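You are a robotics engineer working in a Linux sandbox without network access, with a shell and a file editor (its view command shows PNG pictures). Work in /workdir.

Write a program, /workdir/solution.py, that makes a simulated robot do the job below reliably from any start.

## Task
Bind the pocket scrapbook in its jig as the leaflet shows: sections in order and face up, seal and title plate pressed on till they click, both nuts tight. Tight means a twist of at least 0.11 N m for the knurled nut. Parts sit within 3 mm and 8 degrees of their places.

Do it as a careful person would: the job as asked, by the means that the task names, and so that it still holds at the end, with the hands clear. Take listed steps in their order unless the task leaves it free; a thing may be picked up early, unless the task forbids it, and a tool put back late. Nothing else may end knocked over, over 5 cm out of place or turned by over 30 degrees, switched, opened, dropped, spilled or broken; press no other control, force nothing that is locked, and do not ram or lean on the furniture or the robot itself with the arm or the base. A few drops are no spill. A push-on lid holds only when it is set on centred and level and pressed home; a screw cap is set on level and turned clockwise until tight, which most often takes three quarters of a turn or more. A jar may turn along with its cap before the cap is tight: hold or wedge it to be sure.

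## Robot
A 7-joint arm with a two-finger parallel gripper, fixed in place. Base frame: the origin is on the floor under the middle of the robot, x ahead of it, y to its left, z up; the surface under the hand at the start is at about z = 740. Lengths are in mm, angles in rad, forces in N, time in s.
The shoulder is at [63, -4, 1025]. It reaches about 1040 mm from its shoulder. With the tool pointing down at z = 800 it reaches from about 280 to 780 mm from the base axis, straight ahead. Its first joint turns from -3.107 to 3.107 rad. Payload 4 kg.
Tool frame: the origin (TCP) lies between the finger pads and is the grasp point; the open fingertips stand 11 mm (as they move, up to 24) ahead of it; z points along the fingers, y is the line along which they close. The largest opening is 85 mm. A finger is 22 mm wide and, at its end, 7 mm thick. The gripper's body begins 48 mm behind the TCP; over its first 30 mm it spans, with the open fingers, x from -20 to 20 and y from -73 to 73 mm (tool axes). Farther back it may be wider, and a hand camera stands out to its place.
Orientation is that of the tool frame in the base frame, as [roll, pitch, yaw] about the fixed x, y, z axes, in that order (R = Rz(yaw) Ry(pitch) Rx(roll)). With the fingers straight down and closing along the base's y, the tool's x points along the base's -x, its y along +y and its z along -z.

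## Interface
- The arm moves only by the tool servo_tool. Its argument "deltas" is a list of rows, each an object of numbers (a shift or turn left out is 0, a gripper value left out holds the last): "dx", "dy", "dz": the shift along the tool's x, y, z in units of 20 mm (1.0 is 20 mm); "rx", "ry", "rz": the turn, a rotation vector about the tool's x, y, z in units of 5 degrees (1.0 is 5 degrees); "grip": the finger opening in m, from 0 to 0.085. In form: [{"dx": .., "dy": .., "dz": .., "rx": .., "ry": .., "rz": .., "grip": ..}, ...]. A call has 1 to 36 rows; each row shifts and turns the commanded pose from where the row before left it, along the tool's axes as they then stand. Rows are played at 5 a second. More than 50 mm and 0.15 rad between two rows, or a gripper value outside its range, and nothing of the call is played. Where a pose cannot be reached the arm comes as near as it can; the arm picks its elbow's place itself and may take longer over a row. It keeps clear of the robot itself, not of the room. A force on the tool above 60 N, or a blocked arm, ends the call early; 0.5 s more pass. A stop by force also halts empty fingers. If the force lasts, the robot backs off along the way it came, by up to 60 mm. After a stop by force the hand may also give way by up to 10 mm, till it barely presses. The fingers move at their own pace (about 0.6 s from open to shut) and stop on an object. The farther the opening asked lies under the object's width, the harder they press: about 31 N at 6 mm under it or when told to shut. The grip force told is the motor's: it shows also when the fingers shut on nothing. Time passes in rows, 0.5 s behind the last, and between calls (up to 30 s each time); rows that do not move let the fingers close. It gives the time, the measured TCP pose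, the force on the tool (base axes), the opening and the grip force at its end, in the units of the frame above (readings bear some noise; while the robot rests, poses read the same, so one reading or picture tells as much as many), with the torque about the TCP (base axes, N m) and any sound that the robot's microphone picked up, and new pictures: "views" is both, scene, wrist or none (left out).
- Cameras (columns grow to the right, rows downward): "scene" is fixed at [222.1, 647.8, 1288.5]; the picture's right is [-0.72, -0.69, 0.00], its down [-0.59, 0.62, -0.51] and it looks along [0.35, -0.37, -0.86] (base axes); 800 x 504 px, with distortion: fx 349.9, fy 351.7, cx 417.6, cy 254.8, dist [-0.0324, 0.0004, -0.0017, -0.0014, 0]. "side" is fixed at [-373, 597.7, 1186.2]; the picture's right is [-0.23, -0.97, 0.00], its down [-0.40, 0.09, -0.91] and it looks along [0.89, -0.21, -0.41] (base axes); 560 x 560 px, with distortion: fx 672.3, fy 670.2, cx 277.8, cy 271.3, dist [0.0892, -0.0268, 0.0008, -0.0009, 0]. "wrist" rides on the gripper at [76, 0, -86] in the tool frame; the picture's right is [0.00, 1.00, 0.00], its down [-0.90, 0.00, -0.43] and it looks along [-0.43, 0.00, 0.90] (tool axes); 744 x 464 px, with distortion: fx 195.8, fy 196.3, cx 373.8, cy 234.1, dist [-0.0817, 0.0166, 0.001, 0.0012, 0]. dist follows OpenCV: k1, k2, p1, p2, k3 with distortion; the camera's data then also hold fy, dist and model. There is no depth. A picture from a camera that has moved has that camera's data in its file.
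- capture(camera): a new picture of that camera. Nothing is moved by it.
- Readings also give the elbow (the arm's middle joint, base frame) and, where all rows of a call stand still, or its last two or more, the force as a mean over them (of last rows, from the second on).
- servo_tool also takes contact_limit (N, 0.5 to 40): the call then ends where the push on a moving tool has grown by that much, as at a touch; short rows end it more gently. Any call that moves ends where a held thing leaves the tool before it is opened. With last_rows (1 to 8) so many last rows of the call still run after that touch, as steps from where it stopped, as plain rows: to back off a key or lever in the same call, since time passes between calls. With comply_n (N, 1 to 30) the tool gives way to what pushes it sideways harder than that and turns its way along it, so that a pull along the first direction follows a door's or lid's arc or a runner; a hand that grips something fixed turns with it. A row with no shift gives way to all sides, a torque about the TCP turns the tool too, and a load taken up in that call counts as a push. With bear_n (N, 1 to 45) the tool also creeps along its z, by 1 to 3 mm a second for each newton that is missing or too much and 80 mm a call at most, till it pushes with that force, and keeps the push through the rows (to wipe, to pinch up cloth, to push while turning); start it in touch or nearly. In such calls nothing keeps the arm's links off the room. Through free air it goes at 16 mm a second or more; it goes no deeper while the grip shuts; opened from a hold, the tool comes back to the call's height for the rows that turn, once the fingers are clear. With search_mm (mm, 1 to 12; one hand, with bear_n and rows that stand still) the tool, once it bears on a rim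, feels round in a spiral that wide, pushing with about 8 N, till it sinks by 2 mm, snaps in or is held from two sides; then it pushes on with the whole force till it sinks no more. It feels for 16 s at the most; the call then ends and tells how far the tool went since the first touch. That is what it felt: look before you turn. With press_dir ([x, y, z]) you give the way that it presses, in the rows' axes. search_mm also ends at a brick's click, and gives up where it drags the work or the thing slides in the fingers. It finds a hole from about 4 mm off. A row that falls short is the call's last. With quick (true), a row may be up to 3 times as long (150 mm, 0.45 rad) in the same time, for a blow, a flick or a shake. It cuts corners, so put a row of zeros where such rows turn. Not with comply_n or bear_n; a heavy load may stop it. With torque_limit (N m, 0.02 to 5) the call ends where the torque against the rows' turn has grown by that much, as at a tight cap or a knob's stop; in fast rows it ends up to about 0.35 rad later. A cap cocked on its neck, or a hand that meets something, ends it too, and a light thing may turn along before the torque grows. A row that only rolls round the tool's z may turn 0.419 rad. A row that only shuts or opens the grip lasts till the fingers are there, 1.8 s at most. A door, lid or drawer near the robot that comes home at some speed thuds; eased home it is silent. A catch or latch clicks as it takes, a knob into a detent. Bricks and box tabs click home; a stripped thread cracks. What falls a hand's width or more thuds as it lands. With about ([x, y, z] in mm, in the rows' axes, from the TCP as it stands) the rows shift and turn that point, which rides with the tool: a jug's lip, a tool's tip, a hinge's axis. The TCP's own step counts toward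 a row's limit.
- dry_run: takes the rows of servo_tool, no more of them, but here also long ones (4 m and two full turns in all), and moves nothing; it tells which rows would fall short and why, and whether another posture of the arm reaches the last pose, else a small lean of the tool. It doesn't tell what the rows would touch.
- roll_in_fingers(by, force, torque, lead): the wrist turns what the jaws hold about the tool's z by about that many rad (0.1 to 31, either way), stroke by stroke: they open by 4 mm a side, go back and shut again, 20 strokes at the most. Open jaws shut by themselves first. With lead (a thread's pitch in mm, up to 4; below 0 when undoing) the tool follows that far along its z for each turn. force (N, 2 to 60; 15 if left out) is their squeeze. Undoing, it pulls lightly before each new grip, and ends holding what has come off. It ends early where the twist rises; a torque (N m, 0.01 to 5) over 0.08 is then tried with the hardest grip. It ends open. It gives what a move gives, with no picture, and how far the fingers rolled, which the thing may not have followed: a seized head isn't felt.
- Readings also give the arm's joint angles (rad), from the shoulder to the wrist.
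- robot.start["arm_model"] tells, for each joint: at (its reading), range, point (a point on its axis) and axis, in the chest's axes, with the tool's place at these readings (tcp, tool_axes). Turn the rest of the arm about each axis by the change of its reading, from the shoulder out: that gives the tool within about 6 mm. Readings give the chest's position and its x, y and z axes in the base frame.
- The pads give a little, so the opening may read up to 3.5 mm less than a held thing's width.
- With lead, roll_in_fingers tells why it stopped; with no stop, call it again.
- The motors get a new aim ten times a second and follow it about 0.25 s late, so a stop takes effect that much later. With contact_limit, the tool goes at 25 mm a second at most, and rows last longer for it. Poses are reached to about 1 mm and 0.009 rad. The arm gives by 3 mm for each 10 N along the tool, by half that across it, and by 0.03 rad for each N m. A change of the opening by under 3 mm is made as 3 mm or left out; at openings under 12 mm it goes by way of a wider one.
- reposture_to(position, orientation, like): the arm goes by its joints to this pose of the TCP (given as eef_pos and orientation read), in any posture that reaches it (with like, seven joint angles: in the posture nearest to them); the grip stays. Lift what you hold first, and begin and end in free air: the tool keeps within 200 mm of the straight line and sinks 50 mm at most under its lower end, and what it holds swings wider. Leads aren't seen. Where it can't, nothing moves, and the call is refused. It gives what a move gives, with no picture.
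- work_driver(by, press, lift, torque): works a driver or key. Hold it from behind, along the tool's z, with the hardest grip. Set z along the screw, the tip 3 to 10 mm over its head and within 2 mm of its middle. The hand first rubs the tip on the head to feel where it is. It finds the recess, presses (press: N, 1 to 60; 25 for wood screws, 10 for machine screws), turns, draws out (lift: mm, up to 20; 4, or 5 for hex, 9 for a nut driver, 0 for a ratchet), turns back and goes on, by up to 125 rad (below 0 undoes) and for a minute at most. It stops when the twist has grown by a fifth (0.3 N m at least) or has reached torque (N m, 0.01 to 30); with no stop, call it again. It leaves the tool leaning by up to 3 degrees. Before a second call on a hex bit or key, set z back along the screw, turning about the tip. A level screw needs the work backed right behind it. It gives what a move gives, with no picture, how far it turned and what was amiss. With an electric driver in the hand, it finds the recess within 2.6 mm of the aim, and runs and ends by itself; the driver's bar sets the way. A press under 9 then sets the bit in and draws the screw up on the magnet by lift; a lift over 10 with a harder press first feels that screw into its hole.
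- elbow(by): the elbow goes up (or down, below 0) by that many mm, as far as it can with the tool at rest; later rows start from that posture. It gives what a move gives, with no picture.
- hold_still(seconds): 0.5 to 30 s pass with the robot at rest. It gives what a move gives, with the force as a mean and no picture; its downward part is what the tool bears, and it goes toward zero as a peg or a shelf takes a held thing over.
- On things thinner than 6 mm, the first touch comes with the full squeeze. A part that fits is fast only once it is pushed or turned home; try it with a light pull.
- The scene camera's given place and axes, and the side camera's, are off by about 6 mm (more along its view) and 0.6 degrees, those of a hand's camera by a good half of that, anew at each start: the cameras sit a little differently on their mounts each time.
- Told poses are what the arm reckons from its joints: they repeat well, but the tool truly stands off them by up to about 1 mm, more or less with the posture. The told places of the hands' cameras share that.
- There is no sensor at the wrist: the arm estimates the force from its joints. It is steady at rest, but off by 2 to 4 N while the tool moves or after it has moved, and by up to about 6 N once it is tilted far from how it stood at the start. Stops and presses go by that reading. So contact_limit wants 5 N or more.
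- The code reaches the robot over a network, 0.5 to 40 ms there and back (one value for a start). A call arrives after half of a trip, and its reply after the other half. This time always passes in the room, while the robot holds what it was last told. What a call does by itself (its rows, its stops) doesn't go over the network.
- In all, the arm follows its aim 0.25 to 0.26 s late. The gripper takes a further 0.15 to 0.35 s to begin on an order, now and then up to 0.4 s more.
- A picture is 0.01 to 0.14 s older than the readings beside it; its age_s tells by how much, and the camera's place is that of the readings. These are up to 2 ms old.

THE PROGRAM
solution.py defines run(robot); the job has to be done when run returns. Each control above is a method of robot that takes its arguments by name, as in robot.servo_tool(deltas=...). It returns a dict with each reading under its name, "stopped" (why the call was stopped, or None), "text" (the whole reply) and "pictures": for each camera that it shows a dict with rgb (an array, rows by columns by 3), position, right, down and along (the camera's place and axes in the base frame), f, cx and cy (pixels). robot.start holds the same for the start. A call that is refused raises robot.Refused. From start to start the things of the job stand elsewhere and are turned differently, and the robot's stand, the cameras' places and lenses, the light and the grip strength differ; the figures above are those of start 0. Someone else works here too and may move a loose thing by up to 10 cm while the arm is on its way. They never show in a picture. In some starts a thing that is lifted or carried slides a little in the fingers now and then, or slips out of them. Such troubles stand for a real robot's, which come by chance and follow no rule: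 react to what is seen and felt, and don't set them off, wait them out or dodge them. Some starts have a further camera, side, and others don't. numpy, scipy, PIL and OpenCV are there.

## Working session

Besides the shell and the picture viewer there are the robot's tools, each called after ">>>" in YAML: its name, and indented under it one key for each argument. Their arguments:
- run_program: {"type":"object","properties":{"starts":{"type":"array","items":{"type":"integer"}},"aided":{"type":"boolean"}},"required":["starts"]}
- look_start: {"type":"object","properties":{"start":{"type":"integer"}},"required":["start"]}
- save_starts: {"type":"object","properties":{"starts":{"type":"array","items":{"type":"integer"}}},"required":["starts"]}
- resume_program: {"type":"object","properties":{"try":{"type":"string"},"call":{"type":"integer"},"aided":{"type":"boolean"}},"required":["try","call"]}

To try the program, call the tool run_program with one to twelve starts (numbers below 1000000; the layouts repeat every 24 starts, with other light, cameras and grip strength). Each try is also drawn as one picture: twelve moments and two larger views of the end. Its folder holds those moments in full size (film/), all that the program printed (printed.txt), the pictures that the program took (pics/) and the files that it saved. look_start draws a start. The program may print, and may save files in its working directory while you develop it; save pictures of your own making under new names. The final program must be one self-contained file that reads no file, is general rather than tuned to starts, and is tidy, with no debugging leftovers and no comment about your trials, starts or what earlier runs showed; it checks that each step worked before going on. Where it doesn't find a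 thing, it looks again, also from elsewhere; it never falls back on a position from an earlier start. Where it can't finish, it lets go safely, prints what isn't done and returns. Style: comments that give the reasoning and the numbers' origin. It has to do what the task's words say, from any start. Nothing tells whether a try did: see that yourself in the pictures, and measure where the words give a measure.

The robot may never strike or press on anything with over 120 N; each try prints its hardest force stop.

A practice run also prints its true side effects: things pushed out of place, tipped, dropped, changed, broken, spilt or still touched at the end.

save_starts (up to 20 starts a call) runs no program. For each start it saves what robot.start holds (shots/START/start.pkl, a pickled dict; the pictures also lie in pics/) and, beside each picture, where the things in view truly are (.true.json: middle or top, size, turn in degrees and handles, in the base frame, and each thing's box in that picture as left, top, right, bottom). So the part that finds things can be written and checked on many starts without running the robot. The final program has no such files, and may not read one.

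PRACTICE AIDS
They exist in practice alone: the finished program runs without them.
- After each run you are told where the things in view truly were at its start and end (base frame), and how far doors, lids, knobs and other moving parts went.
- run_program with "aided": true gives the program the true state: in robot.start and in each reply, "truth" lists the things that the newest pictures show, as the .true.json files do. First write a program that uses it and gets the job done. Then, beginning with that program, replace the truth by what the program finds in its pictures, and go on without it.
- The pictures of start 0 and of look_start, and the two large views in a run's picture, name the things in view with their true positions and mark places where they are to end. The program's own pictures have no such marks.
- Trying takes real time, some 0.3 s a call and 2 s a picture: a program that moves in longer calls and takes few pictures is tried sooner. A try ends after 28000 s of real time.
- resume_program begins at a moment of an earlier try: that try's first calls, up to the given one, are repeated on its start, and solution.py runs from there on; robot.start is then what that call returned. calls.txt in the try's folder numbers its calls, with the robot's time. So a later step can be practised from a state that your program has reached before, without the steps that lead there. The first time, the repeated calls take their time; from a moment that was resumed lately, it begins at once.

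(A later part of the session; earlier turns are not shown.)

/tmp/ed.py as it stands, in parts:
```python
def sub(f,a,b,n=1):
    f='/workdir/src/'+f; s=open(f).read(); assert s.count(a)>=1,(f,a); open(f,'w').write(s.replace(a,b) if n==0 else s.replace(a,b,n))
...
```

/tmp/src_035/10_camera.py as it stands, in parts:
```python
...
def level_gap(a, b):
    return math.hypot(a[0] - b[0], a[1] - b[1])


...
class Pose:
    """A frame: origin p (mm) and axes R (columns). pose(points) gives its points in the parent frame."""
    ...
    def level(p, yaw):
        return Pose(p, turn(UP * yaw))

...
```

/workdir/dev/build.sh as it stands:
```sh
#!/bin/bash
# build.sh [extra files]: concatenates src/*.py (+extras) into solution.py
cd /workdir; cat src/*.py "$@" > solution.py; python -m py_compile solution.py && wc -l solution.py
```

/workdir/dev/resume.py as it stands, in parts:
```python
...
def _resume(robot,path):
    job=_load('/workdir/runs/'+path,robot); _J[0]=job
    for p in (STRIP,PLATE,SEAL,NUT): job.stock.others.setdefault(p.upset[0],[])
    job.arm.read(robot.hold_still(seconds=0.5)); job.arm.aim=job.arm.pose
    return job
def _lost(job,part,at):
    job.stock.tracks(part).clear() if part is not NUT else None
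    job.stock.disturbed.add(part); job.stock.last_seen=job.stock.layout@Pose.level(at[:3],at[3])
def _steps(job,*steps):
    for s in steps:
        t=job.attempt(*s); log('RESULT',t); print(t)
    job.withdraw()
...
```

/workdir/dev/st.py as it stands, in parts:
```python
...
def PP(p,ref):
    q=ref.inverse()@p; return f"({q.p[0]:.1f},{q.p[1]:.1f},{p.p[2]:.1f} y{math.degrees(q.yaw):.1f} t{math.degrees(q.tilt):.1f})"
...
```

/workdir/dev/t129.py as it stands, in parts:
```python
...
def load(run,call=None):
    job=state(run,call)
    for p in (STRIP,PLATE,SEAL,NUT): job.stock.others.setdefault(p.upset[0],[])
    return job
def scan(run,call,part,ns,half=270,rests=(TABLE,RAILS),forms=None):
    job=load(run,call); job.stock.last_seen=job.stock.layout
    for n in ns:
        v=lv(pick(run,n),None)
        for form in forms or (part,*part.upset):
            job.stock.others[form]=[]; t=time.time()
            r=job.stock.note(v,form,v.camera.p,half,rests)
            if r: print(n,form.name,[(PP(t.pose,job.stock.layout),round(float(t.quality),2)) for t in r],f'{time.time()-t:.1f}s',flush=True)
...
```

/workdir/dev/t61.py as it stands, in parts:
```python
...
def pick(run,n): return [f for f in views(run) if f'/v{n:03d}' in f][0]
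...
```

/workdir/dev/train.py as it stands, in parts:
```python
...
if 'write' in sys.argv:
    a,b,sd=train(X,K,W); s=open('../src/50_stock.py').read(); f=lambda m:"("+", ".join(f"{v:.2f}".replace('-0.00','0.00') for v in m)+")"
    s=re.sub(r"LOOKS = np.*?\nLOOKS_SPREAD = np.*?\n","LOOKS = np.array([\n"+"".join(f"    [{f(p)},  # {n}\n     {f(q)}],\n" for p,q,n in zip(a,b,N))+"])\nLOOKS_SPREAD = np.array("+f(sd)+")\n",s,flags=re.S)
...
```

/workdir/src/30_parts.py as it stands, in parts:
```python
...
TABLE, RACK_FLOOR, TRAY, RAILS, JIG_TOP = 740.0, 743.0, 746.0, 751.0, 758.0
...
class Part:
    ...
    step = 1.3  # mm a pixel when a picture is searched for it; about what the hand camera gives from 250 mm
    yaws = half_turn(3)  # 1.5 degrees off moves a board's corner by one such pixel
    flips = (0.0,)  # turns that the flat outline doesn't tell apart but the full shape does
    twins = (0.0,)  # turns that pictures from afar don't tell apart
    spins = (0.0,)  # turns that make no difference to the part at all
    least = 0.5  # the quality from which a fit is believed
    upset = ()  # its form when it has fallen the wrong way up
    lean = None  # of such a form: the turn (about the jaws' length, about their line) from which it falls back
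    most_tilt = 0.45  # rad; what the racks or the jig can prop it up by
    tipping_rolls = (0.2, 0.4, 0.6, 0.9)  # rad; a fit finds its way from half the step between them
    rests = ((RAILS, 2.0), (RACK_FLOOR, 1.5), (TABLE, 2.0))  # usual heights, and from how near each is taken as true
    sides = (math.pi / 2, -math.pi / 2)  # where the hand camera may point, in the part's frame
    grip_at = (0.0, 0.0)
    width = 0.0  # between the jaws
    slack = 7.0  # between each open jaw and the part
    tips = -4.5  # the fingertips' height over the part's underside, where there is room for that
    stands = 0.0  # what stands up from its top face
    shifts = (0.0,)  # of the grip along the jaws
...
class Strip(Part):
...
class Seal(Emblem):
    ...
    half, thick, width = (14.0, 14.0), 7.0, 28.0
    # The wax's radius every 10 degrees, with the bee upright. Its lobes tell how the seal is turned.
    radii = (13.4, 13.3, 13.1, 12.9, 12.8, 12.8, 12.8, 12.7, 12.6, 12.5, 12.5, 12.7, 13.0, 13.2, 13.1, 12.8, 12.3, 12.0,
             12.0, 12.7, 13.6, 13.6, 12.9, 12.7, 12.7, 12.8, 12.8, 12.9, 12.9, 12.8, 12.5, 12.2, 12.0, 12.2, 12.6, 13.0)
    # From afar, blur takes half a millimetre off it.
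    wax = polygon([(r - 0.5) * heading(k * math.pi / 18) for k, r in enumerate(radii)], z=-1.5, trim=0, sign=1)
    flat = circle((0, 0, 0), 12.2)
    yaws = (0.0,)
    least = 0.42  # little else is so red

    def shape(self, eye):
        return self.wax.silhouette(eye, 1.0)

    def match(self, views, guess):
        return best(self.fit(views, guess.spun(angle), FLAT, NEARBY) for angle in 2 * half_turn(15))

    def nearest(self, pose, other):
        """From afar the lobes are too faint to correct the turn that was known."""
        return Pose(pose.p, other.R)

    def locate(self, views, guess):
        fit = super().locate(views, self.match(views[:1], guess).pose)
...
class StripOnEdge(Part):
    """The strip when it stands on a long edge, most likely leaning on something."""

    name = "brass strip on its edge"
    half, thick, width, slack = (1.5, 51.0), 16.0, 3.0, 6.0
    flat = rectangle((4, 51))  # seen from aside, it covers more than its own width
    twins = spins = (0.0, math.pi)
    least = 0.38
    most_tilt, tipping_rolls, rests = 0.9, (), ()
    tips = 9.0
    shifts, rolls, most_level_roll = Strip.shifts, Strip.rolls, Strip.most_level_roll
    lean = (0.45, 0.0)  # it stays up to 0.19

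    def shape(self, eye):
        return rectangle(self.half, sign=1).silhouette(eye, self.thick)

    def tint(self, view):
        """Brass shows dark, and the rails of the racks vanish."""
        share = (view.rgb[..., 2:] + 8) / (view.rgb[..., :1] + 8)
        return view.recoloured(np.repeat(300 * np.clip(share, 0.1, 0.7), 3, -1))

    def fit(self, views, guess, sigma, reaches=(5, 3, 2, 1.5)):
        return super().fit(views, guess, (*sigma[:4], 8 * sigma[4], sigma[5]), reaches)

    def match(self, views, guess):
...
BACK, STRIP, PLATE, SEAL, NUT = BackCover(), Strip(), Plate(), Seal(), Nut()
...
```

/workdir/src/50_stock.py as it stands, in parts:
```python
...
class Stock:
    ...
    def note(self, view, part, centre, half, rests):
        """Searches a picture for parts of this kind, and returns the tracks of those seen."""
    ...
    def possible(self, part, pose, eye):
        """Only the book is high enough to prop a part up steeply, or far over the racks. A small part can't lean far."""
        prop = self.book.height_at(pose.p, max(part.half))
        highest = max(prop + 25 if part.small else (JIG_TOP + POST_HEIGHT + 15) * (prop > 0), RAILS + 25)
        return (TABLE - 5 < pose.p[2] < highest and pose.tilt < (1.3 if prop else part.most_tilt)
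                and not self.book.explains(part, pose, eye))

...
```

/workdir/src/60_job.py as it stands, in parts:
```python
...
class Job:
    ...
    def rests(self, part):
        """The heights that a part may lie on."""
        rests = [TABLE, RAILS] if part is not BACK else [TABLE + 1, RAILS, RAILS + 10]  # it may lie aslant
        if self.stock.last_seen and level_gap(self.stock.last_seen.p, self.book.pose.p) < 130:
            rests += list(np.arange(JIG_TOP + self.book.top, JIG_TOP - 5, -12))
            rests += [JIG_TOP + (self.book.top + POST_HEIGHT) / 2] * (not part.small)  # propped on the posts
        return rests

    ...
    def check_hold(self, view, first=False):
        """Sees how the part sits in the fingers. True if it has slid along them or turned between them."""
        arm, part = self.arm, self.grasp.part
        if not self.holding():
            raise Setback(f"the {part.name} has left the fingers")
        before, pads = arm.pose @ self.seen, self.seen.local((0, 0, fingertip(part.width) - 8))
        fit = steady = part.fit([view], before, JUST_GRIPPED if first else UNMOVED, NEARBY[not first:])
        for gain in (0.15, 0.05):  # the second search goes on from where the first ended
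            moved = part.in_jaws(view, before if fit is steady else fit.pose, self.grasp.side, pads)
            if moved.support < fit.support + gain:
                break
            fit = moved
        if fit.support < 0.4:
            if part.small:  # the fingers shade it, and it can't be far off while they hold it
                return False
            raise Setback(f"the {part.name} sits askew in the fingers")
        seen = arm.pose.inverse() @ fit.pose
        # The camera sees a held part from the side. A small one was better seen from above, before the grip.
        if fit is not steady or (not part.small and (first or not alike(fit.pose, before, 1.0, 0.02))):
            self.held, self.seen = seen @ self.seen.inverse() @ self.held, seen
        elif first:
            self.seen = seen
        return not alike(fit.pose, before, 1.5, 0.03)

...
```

View /workdir/view/a.png

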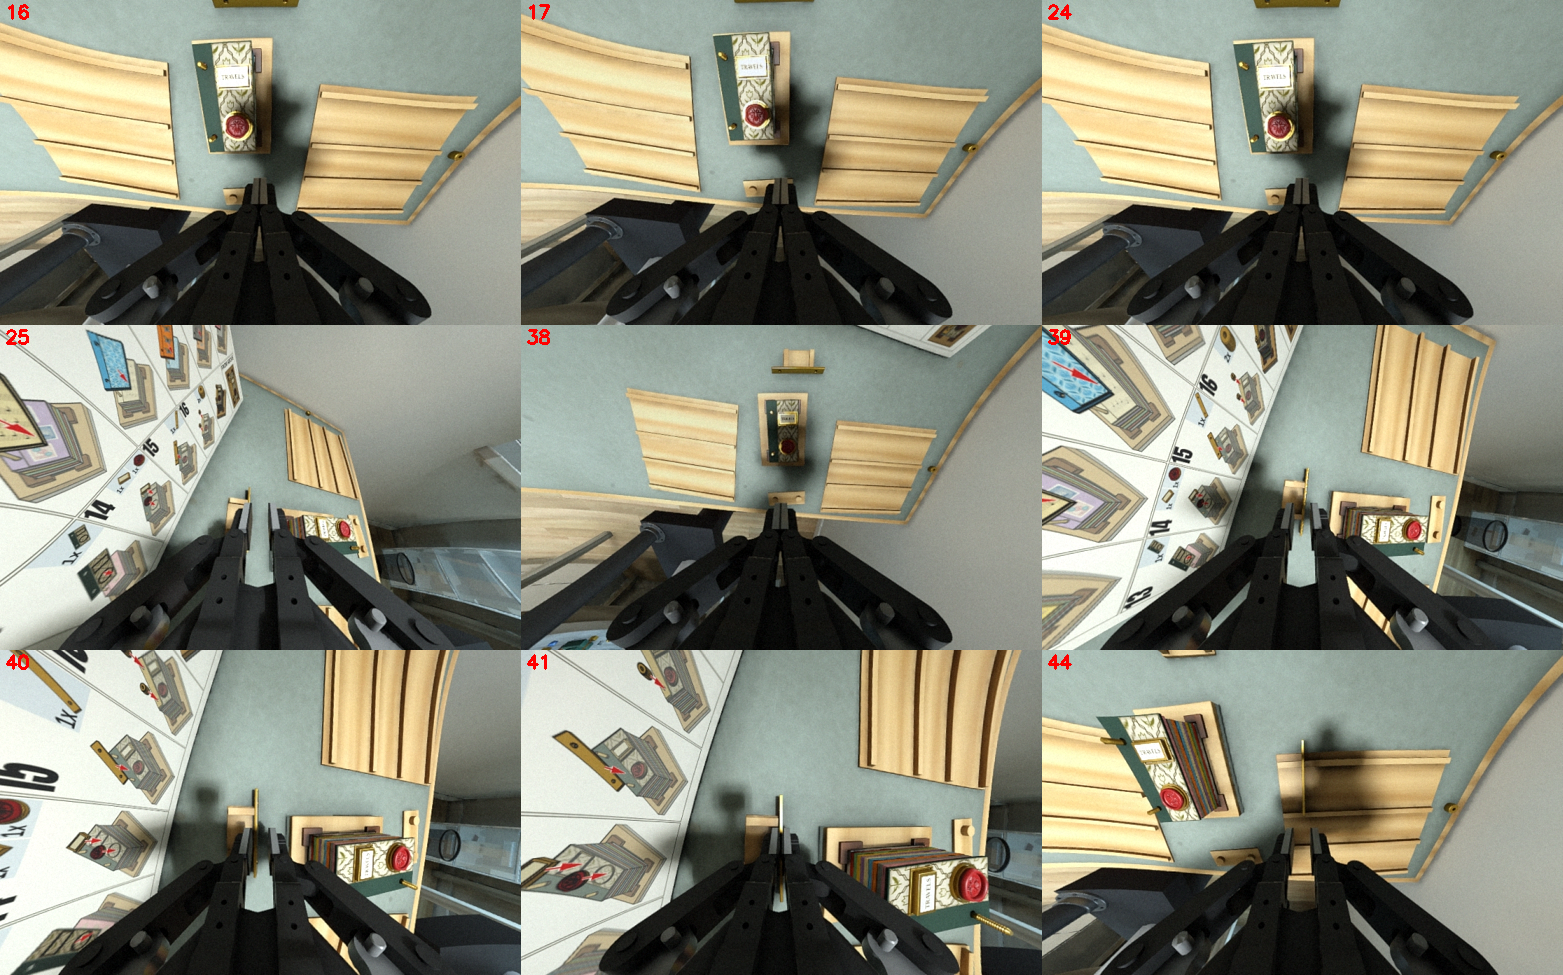

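```bash
cd /workdir; cat > /tmp/e.py <<'E'
import sys; sys.path.insert(0,'/tmp')
from ed import *
f='src/30_parts.py'
sub(f,'''    most_tilt = 0.45  # rad; what the racks or the jig can prop it up by
''','''    perches = True  # whether it can come to rest on the book
''')
sub(f,'''    least = 0.38
    most_tilt, tipping_rolls, rests = 0.9, (), ()
    tips = 9.0
    shifts, rolls, most_level_roll = Strip.shifts, Strip.rolls, Strip.most_level_roll
    lean = (0.45, 0.0)  # it stays up to 0.19
''','''    least = 0.42
    perches, tipping_rolls, rests = False, (), ()
    tips = 9.0
    shifts, rolls, most_level_roll = Strip.shifts, Strip.rolls, Strip.most_level_roll
    lean = (0.55, 0.0)  # it stays up to 0.19, and may be held 0.21 askew
''')
sub(f,'''        return super().fit(views, guess, (*sigma[:4], 8 * sigma[4], sigma[5]), reaches)
''','''        """Its lean is left free, and then left out: jaws that take it by its top edge set it upright."""
        fit = super().fit(views, guess, (*sigma[:4], 8 * sigma[4], sigma[5]), reaches)
        fit.pose = Pose.level(fit.pose.p, fit.pose.yaw)
        return fit
''')
sub('src/50_stock.py','(1.3 if prop else part.most_tilt)','(1.3 if prop else 0.45)')
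f='src/60_job.py'
sub(f,'''        if self.stock.last_seen and level_gap(self.stock.last_seen.p, self.book.pose.p) < 130:''','''        if part.perches and self.stock.last_seen and level_gap(self.stock.last_seen.p, self.book.pose.p) < 130:''')
sub(f,'''            if part.small:  # the fingers shade it, and it can't be far off while they hold it''','''            if part.small or part.lean:  # the fingers shade or hide it, and it can't be far off while they hold it''')
E
python /tmp/e.py; cat /tmp/m.py; cat dev/resume.py; cat src/40_book.py; cat dev/t129.py
```

```text
def _main(robot):
    job=_resume(robot,'035_start223/state441.pkl'); _lost(job,STRIP,(30,116,5,1.57))
    _steps(job,(job.thread,STRIP))


# ---- dev harness: goes on from a saved state
def _resume(robot,path):
    job=_load('/workdir/runs/'+path,robot); _J[0]=job
    for p in (STRIP,PLATE,SEAL,NUT): job.stock.others.setdefault(p.upset[0],[])
    job.arm.read(robot.hold_still(seconds=0.5)); job.arm.aim=job.arm.pose
    return job
def _lost(job,part,at):
    job.stock.tracks(part).clear() if part is not NUT else None
    job.stock.disturbed.add(part); job.stock.last_seen=job.stock.layout@Pose.level(at[:3],at[3])
def _steps(job,*steps):
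    for s in steps:
        t=job.attempt(*s); log('RESULT',t); print(t)
    job.withdraw()
def run(robot):
    try: _main(robot)
    except TooLong: log('TOO LONG'); print('too long')
    except Exception: log(traceback.format_exc()); print('EXCEPTION')


# ---------------------------------------------------------------- the book in its jig

class Book:
    """pose is the middle of the back cover's underside; it has 0.6 mm of play in the jig."""

    def __init__(self, pose):
        self.pose = pose
        self.layers = []  # what lies on the posts, from the back cover up
        self.emblems = []
        self.nuts = []  # the posts that have one

    @property
    def top(self):
        return sum(part.thick for part in self.layers)

    def stand_at(self, pose):
        self.pose = Pose.level(at_height(pose.p, JIG_TOP), pose.yaw)

    def seat(self, part):
        """Where the part goes next."""
        place = POSTS[len(self.nuts), :2] if part is NUT else part.place
        return self.pose @ Pose((*place, self.top + part.thick))

    def height_at(self, points, margin=0.0):
        """The top of the jig or the book, widened by margin, under each point; 0 beside them."""
        x, y, _ = np.moveaxis(self.pose.local(points), -1, 0)
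        wide, long = np.abs(x) - margin, np.abs(y) - margin
        tops = [JIG_TOP * ((wide < 50) & (long < 75)),
                (JIG_TOP + BRACKET_HEIGHT) * ((wide < 37) & (long < 63) & (np.abs(y) + margin > 36))]
        if self.layers:
            boards = sum(part.thick for part in self.layers if part is not STRIP)
            tops.append((JIG_TOP + boards) * ((wide < 28) & (long < 54)))
            tops += [(JIG_TOP + boards + part.thick) * (np.abs(x - part.place[0]) < part.half[0] + margin)
                     * (np.abs(y - part.place[1]) < part.half[1] + margin)
                     for part in self.emblems + [STRIP] * (STRIP in self.layers)]
            tops += [(JIG_TOP + POST_HEIGHT) * (np.hypot(x - px, y - py) < margin + (8 if k < len(self.nuts) else 2.5))
                     for k, (px, py, _) in enumerate(POSTS)]
        return np.max(tops, 0)

    def shape(self, eye):
        """The posts count most; what lies on them, and the jig, may be half a millimetre off."""
        jig = jig_shape(eye)
        if not self.layers:
            return jig
        middles = jig.points.mean(1)
        sight = (eye - middles) / (eye[2] - middles[:, 2:])
        passing = middles + sight * (np.linspace(6, max(self.top, 6), 8)[:, None, None] - middles[:, 2:])
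        hidden = ((np.abs(passing[..., 0]) < 29) & (np.abs(passing[..., 1]) < 55)).any(0)
        outlines = [jig.only(~hidden).moved(0, 0.15), posts_shape(eye, self.top + 1, POST_HEIGHT - 5)]
        for layer in range(len(self.layers) - 1 - (self.layers[-1] is STRIP), len(self.layers)):
            part = self.layers[layer]
            origin = np.array([*part.place, sum(p.thick for p in self.layers[:layer + 1])])
            rim = part.board(eye - origin) if part is BACK else rectangle(part.half).upper_rim(eye - origin)
            outlines.append(rim.moved(origin, 0.4))
        return joined(outlines)

    def fit(self, views, guess):
        return Fit(views, self.shape, guess, (3, 3, 0.7, 0.001, 0.001, 0.05))

    def bears_out(self, fit):
        """Whether a fit shows the book about where it was. Stray edges give a support of 0.35 at the most."""
        return fit.support > 0.5 and alike(fit.pose, self.pose, 3.5, 0.04)

    def search(self, views):
        """The best fit within 200 mm of where it stood."""
        outlines = [(JIG_PLATE + JIG_BRACKETS if self.top < 15 else JIG_PLATE, 1.0)]
        outlines += [(rectangle(BACK.half), self.top)] * bool(self.layers)
        guesses, yaws = [self.pose], self.pose.yaw + half_turn(3) - math.pi / 2
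        for view, (outline, height) in itertools.product(views, outlines):
            plan = Plan(view, at_height(self.pose.p, JIG_TOP + height), 270, 1.3)
            guesses += [pose.at_height(JIG_TOP) for pose in plan.matches(outline, yaws, 0.2, 25, 4)]
        fits = [Fit(views, self.shape, guess, (5, 5, 0.7, 0.001, 0.001, 0.1), (8, 5, 3, 2, 1.5)) for guess in guesses]
        return max(fits, key=lambda fit: fit.support * min(fit.shown, 0.7))

    def on_posts(self, part, pose):
        """Whether the posts go through the holes of a board at this pose."""
        seat, own = self.seat(part), POSTS - (*part.place, 0)
        return all(level_gap(hole, post) < 3 for hole, post in zip(part.nearest(pose, seat)(own), seat(own)))

    def explains(self, part, pose, eye):
        """Whether what looks like a loose part at this pose, seen from eye, is rather the jig or the book."""
        under = pose(part.underside())
        if (self.height_at(under, -4) - under[:, 2]).max() > 6:
            return True
        if pose.p[2] < min(self.height_at(pose.p, -3), JIG_TOP + self.top) - 2:
            return True
        top = JIG_TOP + self.top
        if part in (NUT, *NUT.upset):
            sight = [self.pose.local(pose.along_sight(eye, z).p) for z in np.linspace(top, JIG_TOP + POST_HEIGHT, 4)]
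            return any(level_gap(point, post) < 9 for point in sight for post in POSTS)
        return part in BOARDS and level_gap(pose.along_sight(eye, top).p, self.pose.p) < 8 and pose.p[2] < top + 2.5
from st import *
def load(run,call=None):
    job=state(run,call)
    for p in (STRIP,PLATE,SEAL,NUT): job.stock.others.setdefault(p.upset[0],[])
    return job
def scan(run,call,part,ns,half=270,rests=(TABLE,RAILS),forms=None):
    job=load(run,call); job.stock.last_seen=job.stock.layout
    for n in ns:
        v=lv(pick(run,n),None)
        for form in forms or (part,*part.upset):
            job.stock.others[form]=[]; t=time.time()
            r=job.stock.note(v,form,v.camera.p,half,rests)
            if r: print(n,form.name,[(PP(t.pose,job.stock.layout),round(float(t.quality),2)) for t in r],f'{time.time()-t:.1f}s',flush=True)
if __name__=='__main__':
    scan('035_start223',441,STRIP,[155,156,157,158,159,160,173,174,175,176,177,178,179,180],forms=STRIP.upset)
    scan('034_start213',488,PLATE,[165,166,167,170,172,173,174,175,176,177,178])Traceback (most recent call last):
  File "/tmp/e.py", line 4, in <module>
    sub(f,'''    most_tilt = 0.45  # rad; what the racks or the jig can prop it up by
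    ~~~^^^^^^^^^^^^^^^^^^^^^^^^^^^^^^^^^^^^^^^^^^^^^^^^^^^^^^^^^^^^^^^^^^^^^^^^^^^^^^
    ''','''    perches = True  # whether it can come to rest on the book
    ^^^^^^^^^^^^^^^^^^^^^^^^^^^^^^^^^^^^^^^^^^^^^^^^^^^^^^^^^^^^^^^^^^^^
    ''')
    ^^^^
  File "/tmp/ed.py", line 2, in sub
    f='/workdir/src/'+f; s=open(f).read(); assert s.count(a)>=1,(f,a); open(f,'w').write(s.replace(a,b) if n==0 else s.replace(a,b,n))
                           ~~~~^^^
FileNotFoundError: [Errno 2] No such file or directory: '/workdir/src/src/30_parts.py'
```

```bash
cd /workdir; sed -i "s#'src/#'#" /tmp/e.py; python /tmp/e.py; bash dev/build.sh dev/log.py dev/resume.py /tmp/m.py; cd dev; cat > t130.py <<'E'
from t129 import *
scan('035_start223',441,STRIP,[155,156,157,158,159,160,173,174,175,176,177,178,179,180],forms=STRIP.upset)
print()
scan('035_start223',441,STRIP,[('036_start223',n)[1] for n in []])
job=load('035_start223',441); job.stock.last_seen=job.stock.layout
for n in list(range(2,25))+list(range(38,58)):
    v=lv(pick('036_start223',n),None); form=STRIP.upset[0]; job.stock.others[form]=[]
    r=job.stock.note(v,form,v.camera.p,270,(TABLE,RAILS))
    print(n,[(PP(t.pose,job.stock.layout),round(float(t.quality),2)) for t in r],flush=True)
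E
python t130.py
```

```text
2635 solution.py
156 brass strip on its edge [('(31.0,119.1,752.9 y-89.9 t0.0)', 0.98)] 4.5s
160 brass strip on its edge [('(182.3,21.9,768.5 y85.1 t0.0)', 0.44)] 4.9s
176 brass strip on its edge [('(27.2,118.7,752.5 y89.3 t0.0)', 0.79)] 4.8s
180 brass strip on its edge [('(28.3,118.7,754.8 y-89.9 t0.0)', 0.87)] 4.0s

2 []
3 []
4 []
5 []
6 []
7 []
8 [('(28.3,117.4,757.6 y-88.9 t0.0)', 0.56)]
9 [('(28.9,120.3,750.8 y89.5 t0.0)', 0.94)]
10 []
11 []
12 []
13 []
14 []
15 []
16 []
17 []
18 [('(29.5,120.0,752.0 y89.7 t0.0)', 0.97)]
19 [('(28.9,119.7,751.5 y89.5 t0.0)', 0.96)]
20 []
21 []
22 [('(30.9,118.9,753.0 y-89.9 t0.0)', 0.8)]
23 []
24 []
38 [('(28.2,118.7,754.6 y89.5 t0.0)', 0.47)]
39 []
40 []
41 []
42 []
43 []
44 []
45 []
46 []
47 []
48 []
49 []
50 []
51 []
52 [('(156.9,-33.8,754.5 y-6.1 t0.0)', 0.53)]
53 []
54 []
55 []
56 []
57 []
```

>>> resume_program:
  try: "035_start223"
  call: 475

```text
start 223: the program ran to its end; ended at 807 s after 99 calls; force stops 0; side effects: none; picture: runs/037_start223/film.png
truly, at the start (base frame, mm): binding jig middle [361.0, 525.0, 751.0], turned 6.0 degrees; back cover middle [-43.0, 523.0, 774.0], turned 102.0 degrees; road map section middle [604.0, 518.0, 753.0], turned 1.0 degrees; marbled section middle [37.0, 395.0, 753.0], turned -3.0 degrees; ledger section middle [612.0, 379.0, 753.0], turned 5.0 degrees; bus ticket section middle [223.0, 522.0, 753.0], turned -5.0 degrees; postage section middle [691.0, 523.0, 753.0], turned 1.0 degrees; music section middle [125.0, 389.0, 753.0], turned -3.0 degrees; blue patterned section middle [516.0, 513.0, 753.0], turned 5.0 degrees; moth section middle [47.0, 535.0, 753.0], turned -5.0 degrees; dictionary section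 middle [699.0, 384.0, 753.0], turned 1.0 degrees; shell section middle [135.0, 528.0, 753.0], turned -3.0 degrees; front cover middle [524.0, 374.0, 753.0], turned 3.0 degrees; brass spine strip middle [377.0, 655.0, 752.0], turned 94.0 degrees; bee seal medallion middle [358.0, 350.0, 754.0], turned 9.0 degrees; title plate middle [421.0, 361.0, 753.0], turned 9.0 degrees
truly, at the end (base frame, mm): binding jig middle [361.0, 525.0, 751.0], turned 6.0 degrees; back cover middle [362.0, 525.0, 789.0], turned 6.0 degrees; road map section middle [362.0, 525.0, 763.0], turned 6.0 degrees; marbled section middle [362.0, 525.0, 767.0], turned 6.0 degrees; ledger section middle [362.0, 525.0, 772.0], turned 6.0 degrees; bus ticket section middle [362.0, 525.0, 776.0], turned 7.0 degrees; postage section middle [362.0, 525.0, 781.0], turned 7.0 degrees; music section middle [361.0, 525.0, 785.0], turned 6.0 degrees; blue patterned section middle [362.0, 525.0, 789.0], turned 6.0 degrees; moth section middle [361.0, 525.0, 794.0], turned 6.0 degrees; dictionary section middle [361.0, 525.0, 798.0], turned 6.0 degrees; shell section middle [362.0, 525.0, 803.0], turned 6.0 degrees; front cover middle [362.0, 526.0, 807.0], turned 7.0 degrees; brass spine strip middle [343.0, 523.0, 809.0], turned -173.0 degrees; bee seal medallion middle [374.0, 503.0, 811.0], turned 7.0 degrees; title plate middle [368.0, 551.0, 810.0], turned 7.0 degrees
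None
```

```bash
cd /workdir; cut -c1-200 runs/037_start223/log.txt
```

```text
[614 c442 v0] == thread brass strip cpu 0
[620 c446 v2]   bookfit 2 [-0.17  0.36] 0.6 sup 0.72 shown 0.97
[622 c448 v3]   note brass strip [('(165.0,18.9,760.0 y86.2 t1.8)', 0.61)]
[622 c448 v3]   note brass strip on its edge []
[635 c450 v4]   note brass strip [('(177.2,5.8,764.3 y87.1 t0.6)', 0.51)]
[638 c452 v5]   note brass strip []
[640 c454 v6]   note brass strip []
[642 c456 v7]   note brass strip []
[648 c460 v8]   note brass strip []
[648 c460 v8]   note brass strip on its edge []
[659 c462 v9]   note brass strip [('(219.9,25.4,772.5 y86.7 t0.9)', 0.68)]
[659 c462 v9]   note brass strip on its edge []
[659 c462 v9]   elbow -0.35
[676 c470 v10]   note brass strip []
[686 c476 v11]   note brass strip []
[686 c476 v11]   elbow -0.4
[696 c484 v12]   note brass strip []
[696 c484 v12]   note brass strip on its edge []
[712 c486 v13]   note brass strip []
[712 c486 v13]   note brass strip on its edge [('(27.6,118.5,753.3 y89.1 t0.0)', 0.72)]
[730 c488 v14]   note brass strip on its edge [('(29.0,118.7,753.3 y89.8 t0.0)', 0.72)]
[733 c490 v15]   locate q 0.27 (28.7,119.0,754.5 y89.6 t0.0) from (29.0,118.7,753.3 y89.8 t0.0)
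[734 c491 v15]  grasp brass strip (28.7,119.0,754.5 y89.6 t0.0) side -90 lean [0. 0.] roll -59 cover 7.0 open 15 at [-0. 12.] doubt 5.7
[737 c493 v15]   feel reach_down True above goal 11.3 side [-0.19  0.36] F [-0.5, -0.6, -1.4]
[740 c495 v15]   grip -7 3.1 [0.2, -0.3, 1.7]
[740 c496 v16]   hold [ 1.18  0.37 -4.92] [-0.17  0.09  0.32] sup 0.94 0.94 op 3.1
[741 c497 v16]  SET RIGHT
[741 c497 v16]   roomy (-138.1,11.5,757.4 y156.8 t31.5) tool (-152.3,5.0,776.8 y66.4 t31.4) -1.0
[751 c503 v16]   feel put_down True above goal 9.1 side [-0.33  0.01] F [1.5, -0.2, -3.0]
[758 c509 v17]   note brass strip []
[758 c509 v17]   note brass strip on its edge []
[764 c511 v18]   note brass strip []
[764 c511 v18]   note brass strip on its edge []
[771 c513 v19]   note brass strip [('(-135.9,12.5,752.6 y157.1 t0.9)', 0.9)]
[771 c513 v19]   note brass strip on its edge []
[778 c515 v20]   note brass strip [('(-135.6,12.6,753.2 y156.8 t0.4)', 0.9)]
[780 c517 v21]   locate q 0.58 (-135.5,12.8,754.1 y157.0 t0.0) from (-135.6,12.6,753.2 y156.8 t0.4)
[782 c518 v21]  grasp brass strip (-135.5,12.8,754.1 y157.0 t0.0) side -90 lean [0. 0.] roll 0 cover 7.5 open 25 at [0. 0.] doubt 2.0
[785 c520 v21]   feel reach_down True above goal 5.3 side [-0.06  0.31] F [-0.8, 0.4, -1.6]
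[787 c522 v21]   grip 6 16.0 [-1.9, -1.3, -0.8]
[787 c523 v22]   hold [0.81 0.08 1.38] [ 0.1  -0.05 -0.22] sup 0.79 0.79 op 16.0
[788 c525 v23]   bookfit 1 [ 0.79 -0.51] -0.3 sup 0.67 shown 0.71
[795 c527 v24]   hold [0.81 0.08 1.38] [ 0.1  -0.05 -0.22] sup 0.83 0.85 op 16.0
[795 c527 v24]   bookfit 1 [ 0.3  -0.11] 0.1 sup 0.78 shown 0.43
[801 c532 v24]   feel slide_on False above goal -0.0 side [0.01 0.27] F [-0.1, -0.4, -0.1]
[801 c533 v25]   hold [0.81 0.08 1.38] [ 0.1  -0.05 -0.22] sup 0.82 0.88 op 16.0
[801 c533 v25]   bookfit 1 [-0.43  0.18] -0.5 sup 0.68 shown 0.38
[802 c534 v25]   feel slide_on False above goal 0.3 side [0.01 0.37] F [-0.2, -0.5, -0.1]
[806 c539 v27]   on_book [0.23 0.08 0.23] [0.89 0.94 0.31] sup 0.8 q 0.8
[806 c539 v27] RESULT None
```

```bash
cd /workdir; grep -n "c48[89]\|c49[0-9]\|c50[0-9]" runs/034_start213/log.txt | cut -c1-180 | head -20; sed -n 495,512p runs/034_start213/calls.txt | cut -c1-150
cat > /tmp/m.py <<'E'
def _main(robot):
    job=_resume(robot,'034_start213/state488.pkl'); _lost(job,PLATE,(40,-90,5,0))
    _steps(job,(job.press_on,PLATE))
E
bash dev/build.sh dev/log.py dev/resume.py /tmp/m.py
```

```text
242:[670 c488 v157]   on_book [ 0.13 -0.48 -0.44] [ 0.93 -0.56 -0.18] sup 0.73 q 0.69
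243:[670 c488 v157] == press_on title plate cpu 103
244:[675 c492 v159]   bookfit 2 [0.1  0.16] -0.0 sup 0.66 shown 0.93
245:[677 c494 v160]   note title plate [('(51.4,-117.0,755.9 y2.0 t0.0)', 0.7)]
246:[680 c496 v161]   locate q 0.63 (51.3,-116.9,756.0 y2.6 t0.0) from (51.4,-117.0,755.9 y2.0 t0.0)
247:[681 c497 v161]  grasp title plate (51.3,-116.9,756.0 y2.6 t0.0) side 0 lean [0. 0.] roll -38 cover 4.5 open 28 at [0. 0.] doubt 5.9
248:[684 c500 v161]   reach_down True (51.3,-116.9,756.0 y2.6 t0.0) over goal 0.3
249:[686 c501 v161]   grip 8 17.8 [-1.4, 0.9, 0.6]
250:[686 c502 v162]   hold [ 0.02  0.   -0.27] [ 0.03 -0.11  0.03] seen [-0.36  0.   -0.28] sup 0.75 0.64 op 17.8
251:[687 c504 v163]   bookfit 1 [-0.09  0.73] -0.3 sup 0.58 shown 0.34
252:[689 c505 v163] STOP stopped in row 6: the held thing left the tool; the commanded pose is now the measured one (43.0,-87.7,792.9 y2.3 t0.3) [0.4, -0.7, -2.5] 8.0
253:[689 c505 v163] SETBACK stopped in row 6: the held thing left the tool; the commanded pose is now the measured one
254:[689 c505 v163]  recover NoneType (43.0,-87.7,792.9 y2.3 t0.3) 8.0
495 679.7 s servo_tool
496 679.7 s capture
497 681.1 s servo_tool
498 682.3 s servo_tool
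499 683.6 s servo_tool
500 684.5 s servo_tool
501 685.7 s servo_tool
502 685.7 s capture
503 687.0 s servo_tool
504 687.0 s capture
505 688.6 s servo_tool
506 692.1 s servo_tool
507 694.7 s servo_tool
508 694.7 s capture
509 695.9 s servo_tool
510 695.9 s capture
511 697.1 s elbow
512 700.8 s servo_tool
2635 solution.py
```

>>> resume_program:
  try: "034_start213"
  call: 506

```text
start 213: the program ran to its end; ended at 1197 s after 262 calls; force stops 0; side effects: none; picture: runs/038_start213/film.png
truly, at the start (base frame, mm): binding jig middle [425.0, 470.0, 751.0], turned 0.0 degrees; back cover middle [312.0, 372.0, 783.0], turned 4.0 degrees; road map section middle [655.0, 475.0, 753.0], turned -1.0 degrees; marbled section middle [139.0, 339.0, 753.0], turned 9.0 degrees; ledger section middle [659.0, 335.0, 753.0], turned 3.0 degrees; bus ticket section middle [295.0, 501.0, 753.0], turned 7.0 degrees; postage section middle [743.0, 477.0, 753.0], turned -1.0 degrees; music section middle [226.0, 350.0, 753.0], turned 9.0 degrees; blue patterned section middle [567.0, 472.0, 753.0], turned 3.0 degrees; moth section middle [120.0, 477.0, 753.0], turned 7.0 degrees; dictionary section middle [747.0, 337.0, 753.0], turned -1.0 degrees; shell section middle [207.0, 489.0, 753.0], turned 9.0 degrees; front cover middle [571.0, 332.0, 753.0], turned 1.0 degrees; brass spine strip middle [444.0, 621.0, 752.0], turned 61.0 degrees; bee seal medallion middle [412.0, 351.0, 754.0], turned 1.0 degrees; title plate middle [476.0, 353.0, 753.0], turned 1.0 degrees
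truly, at the end (base frame, mm): binding jig middle [425.0, 470.0, 751.0], turned 0.0 degrees; back cover middle [426.0, 470.0, 789.0], turned 0.0 degrees; road map section middle [426.0, 471.0, 763.0], turned 0.0 degrees; marbled section middle [426.0, 470.0, 767.0], turned 0.0 degrees; ledger section middle [426.0, 470.0, 772.0], turned 0.0 degrees; bus ticket section middle [426.0, 470.0, 776.0], turned 0.0 degrees; postage section middle [426.0, 470.0, 781.0], turned 0.0 degrees; music section middle [425.0, 471.0, 785.0], turned 0.0 degrees; blue patterned section middle [426.0, 470.0, 789.0], turned 0.0 degrees; moth section middle [426.0, 471.0, 794.0], turned 0.0 degrees; dictionary section middle [425.0, 470.0, 798.0], turned 0.0 degrees; shell section middle [426.0, 470.0, 803.0], turned 0.0 degrees; front cover middle [426.0, 471.0, 807.0], turned 0.0 degrees; brass spine strip middle [444.0, 621.0, 752.0], turned 61.0 degrees; bee seal medallion middle [412.0, 351.0, 754.0], turned 1.0 degrees; title plate middle [572.0, 332.0, 746.0], turned 1.0 degrees
too long
```

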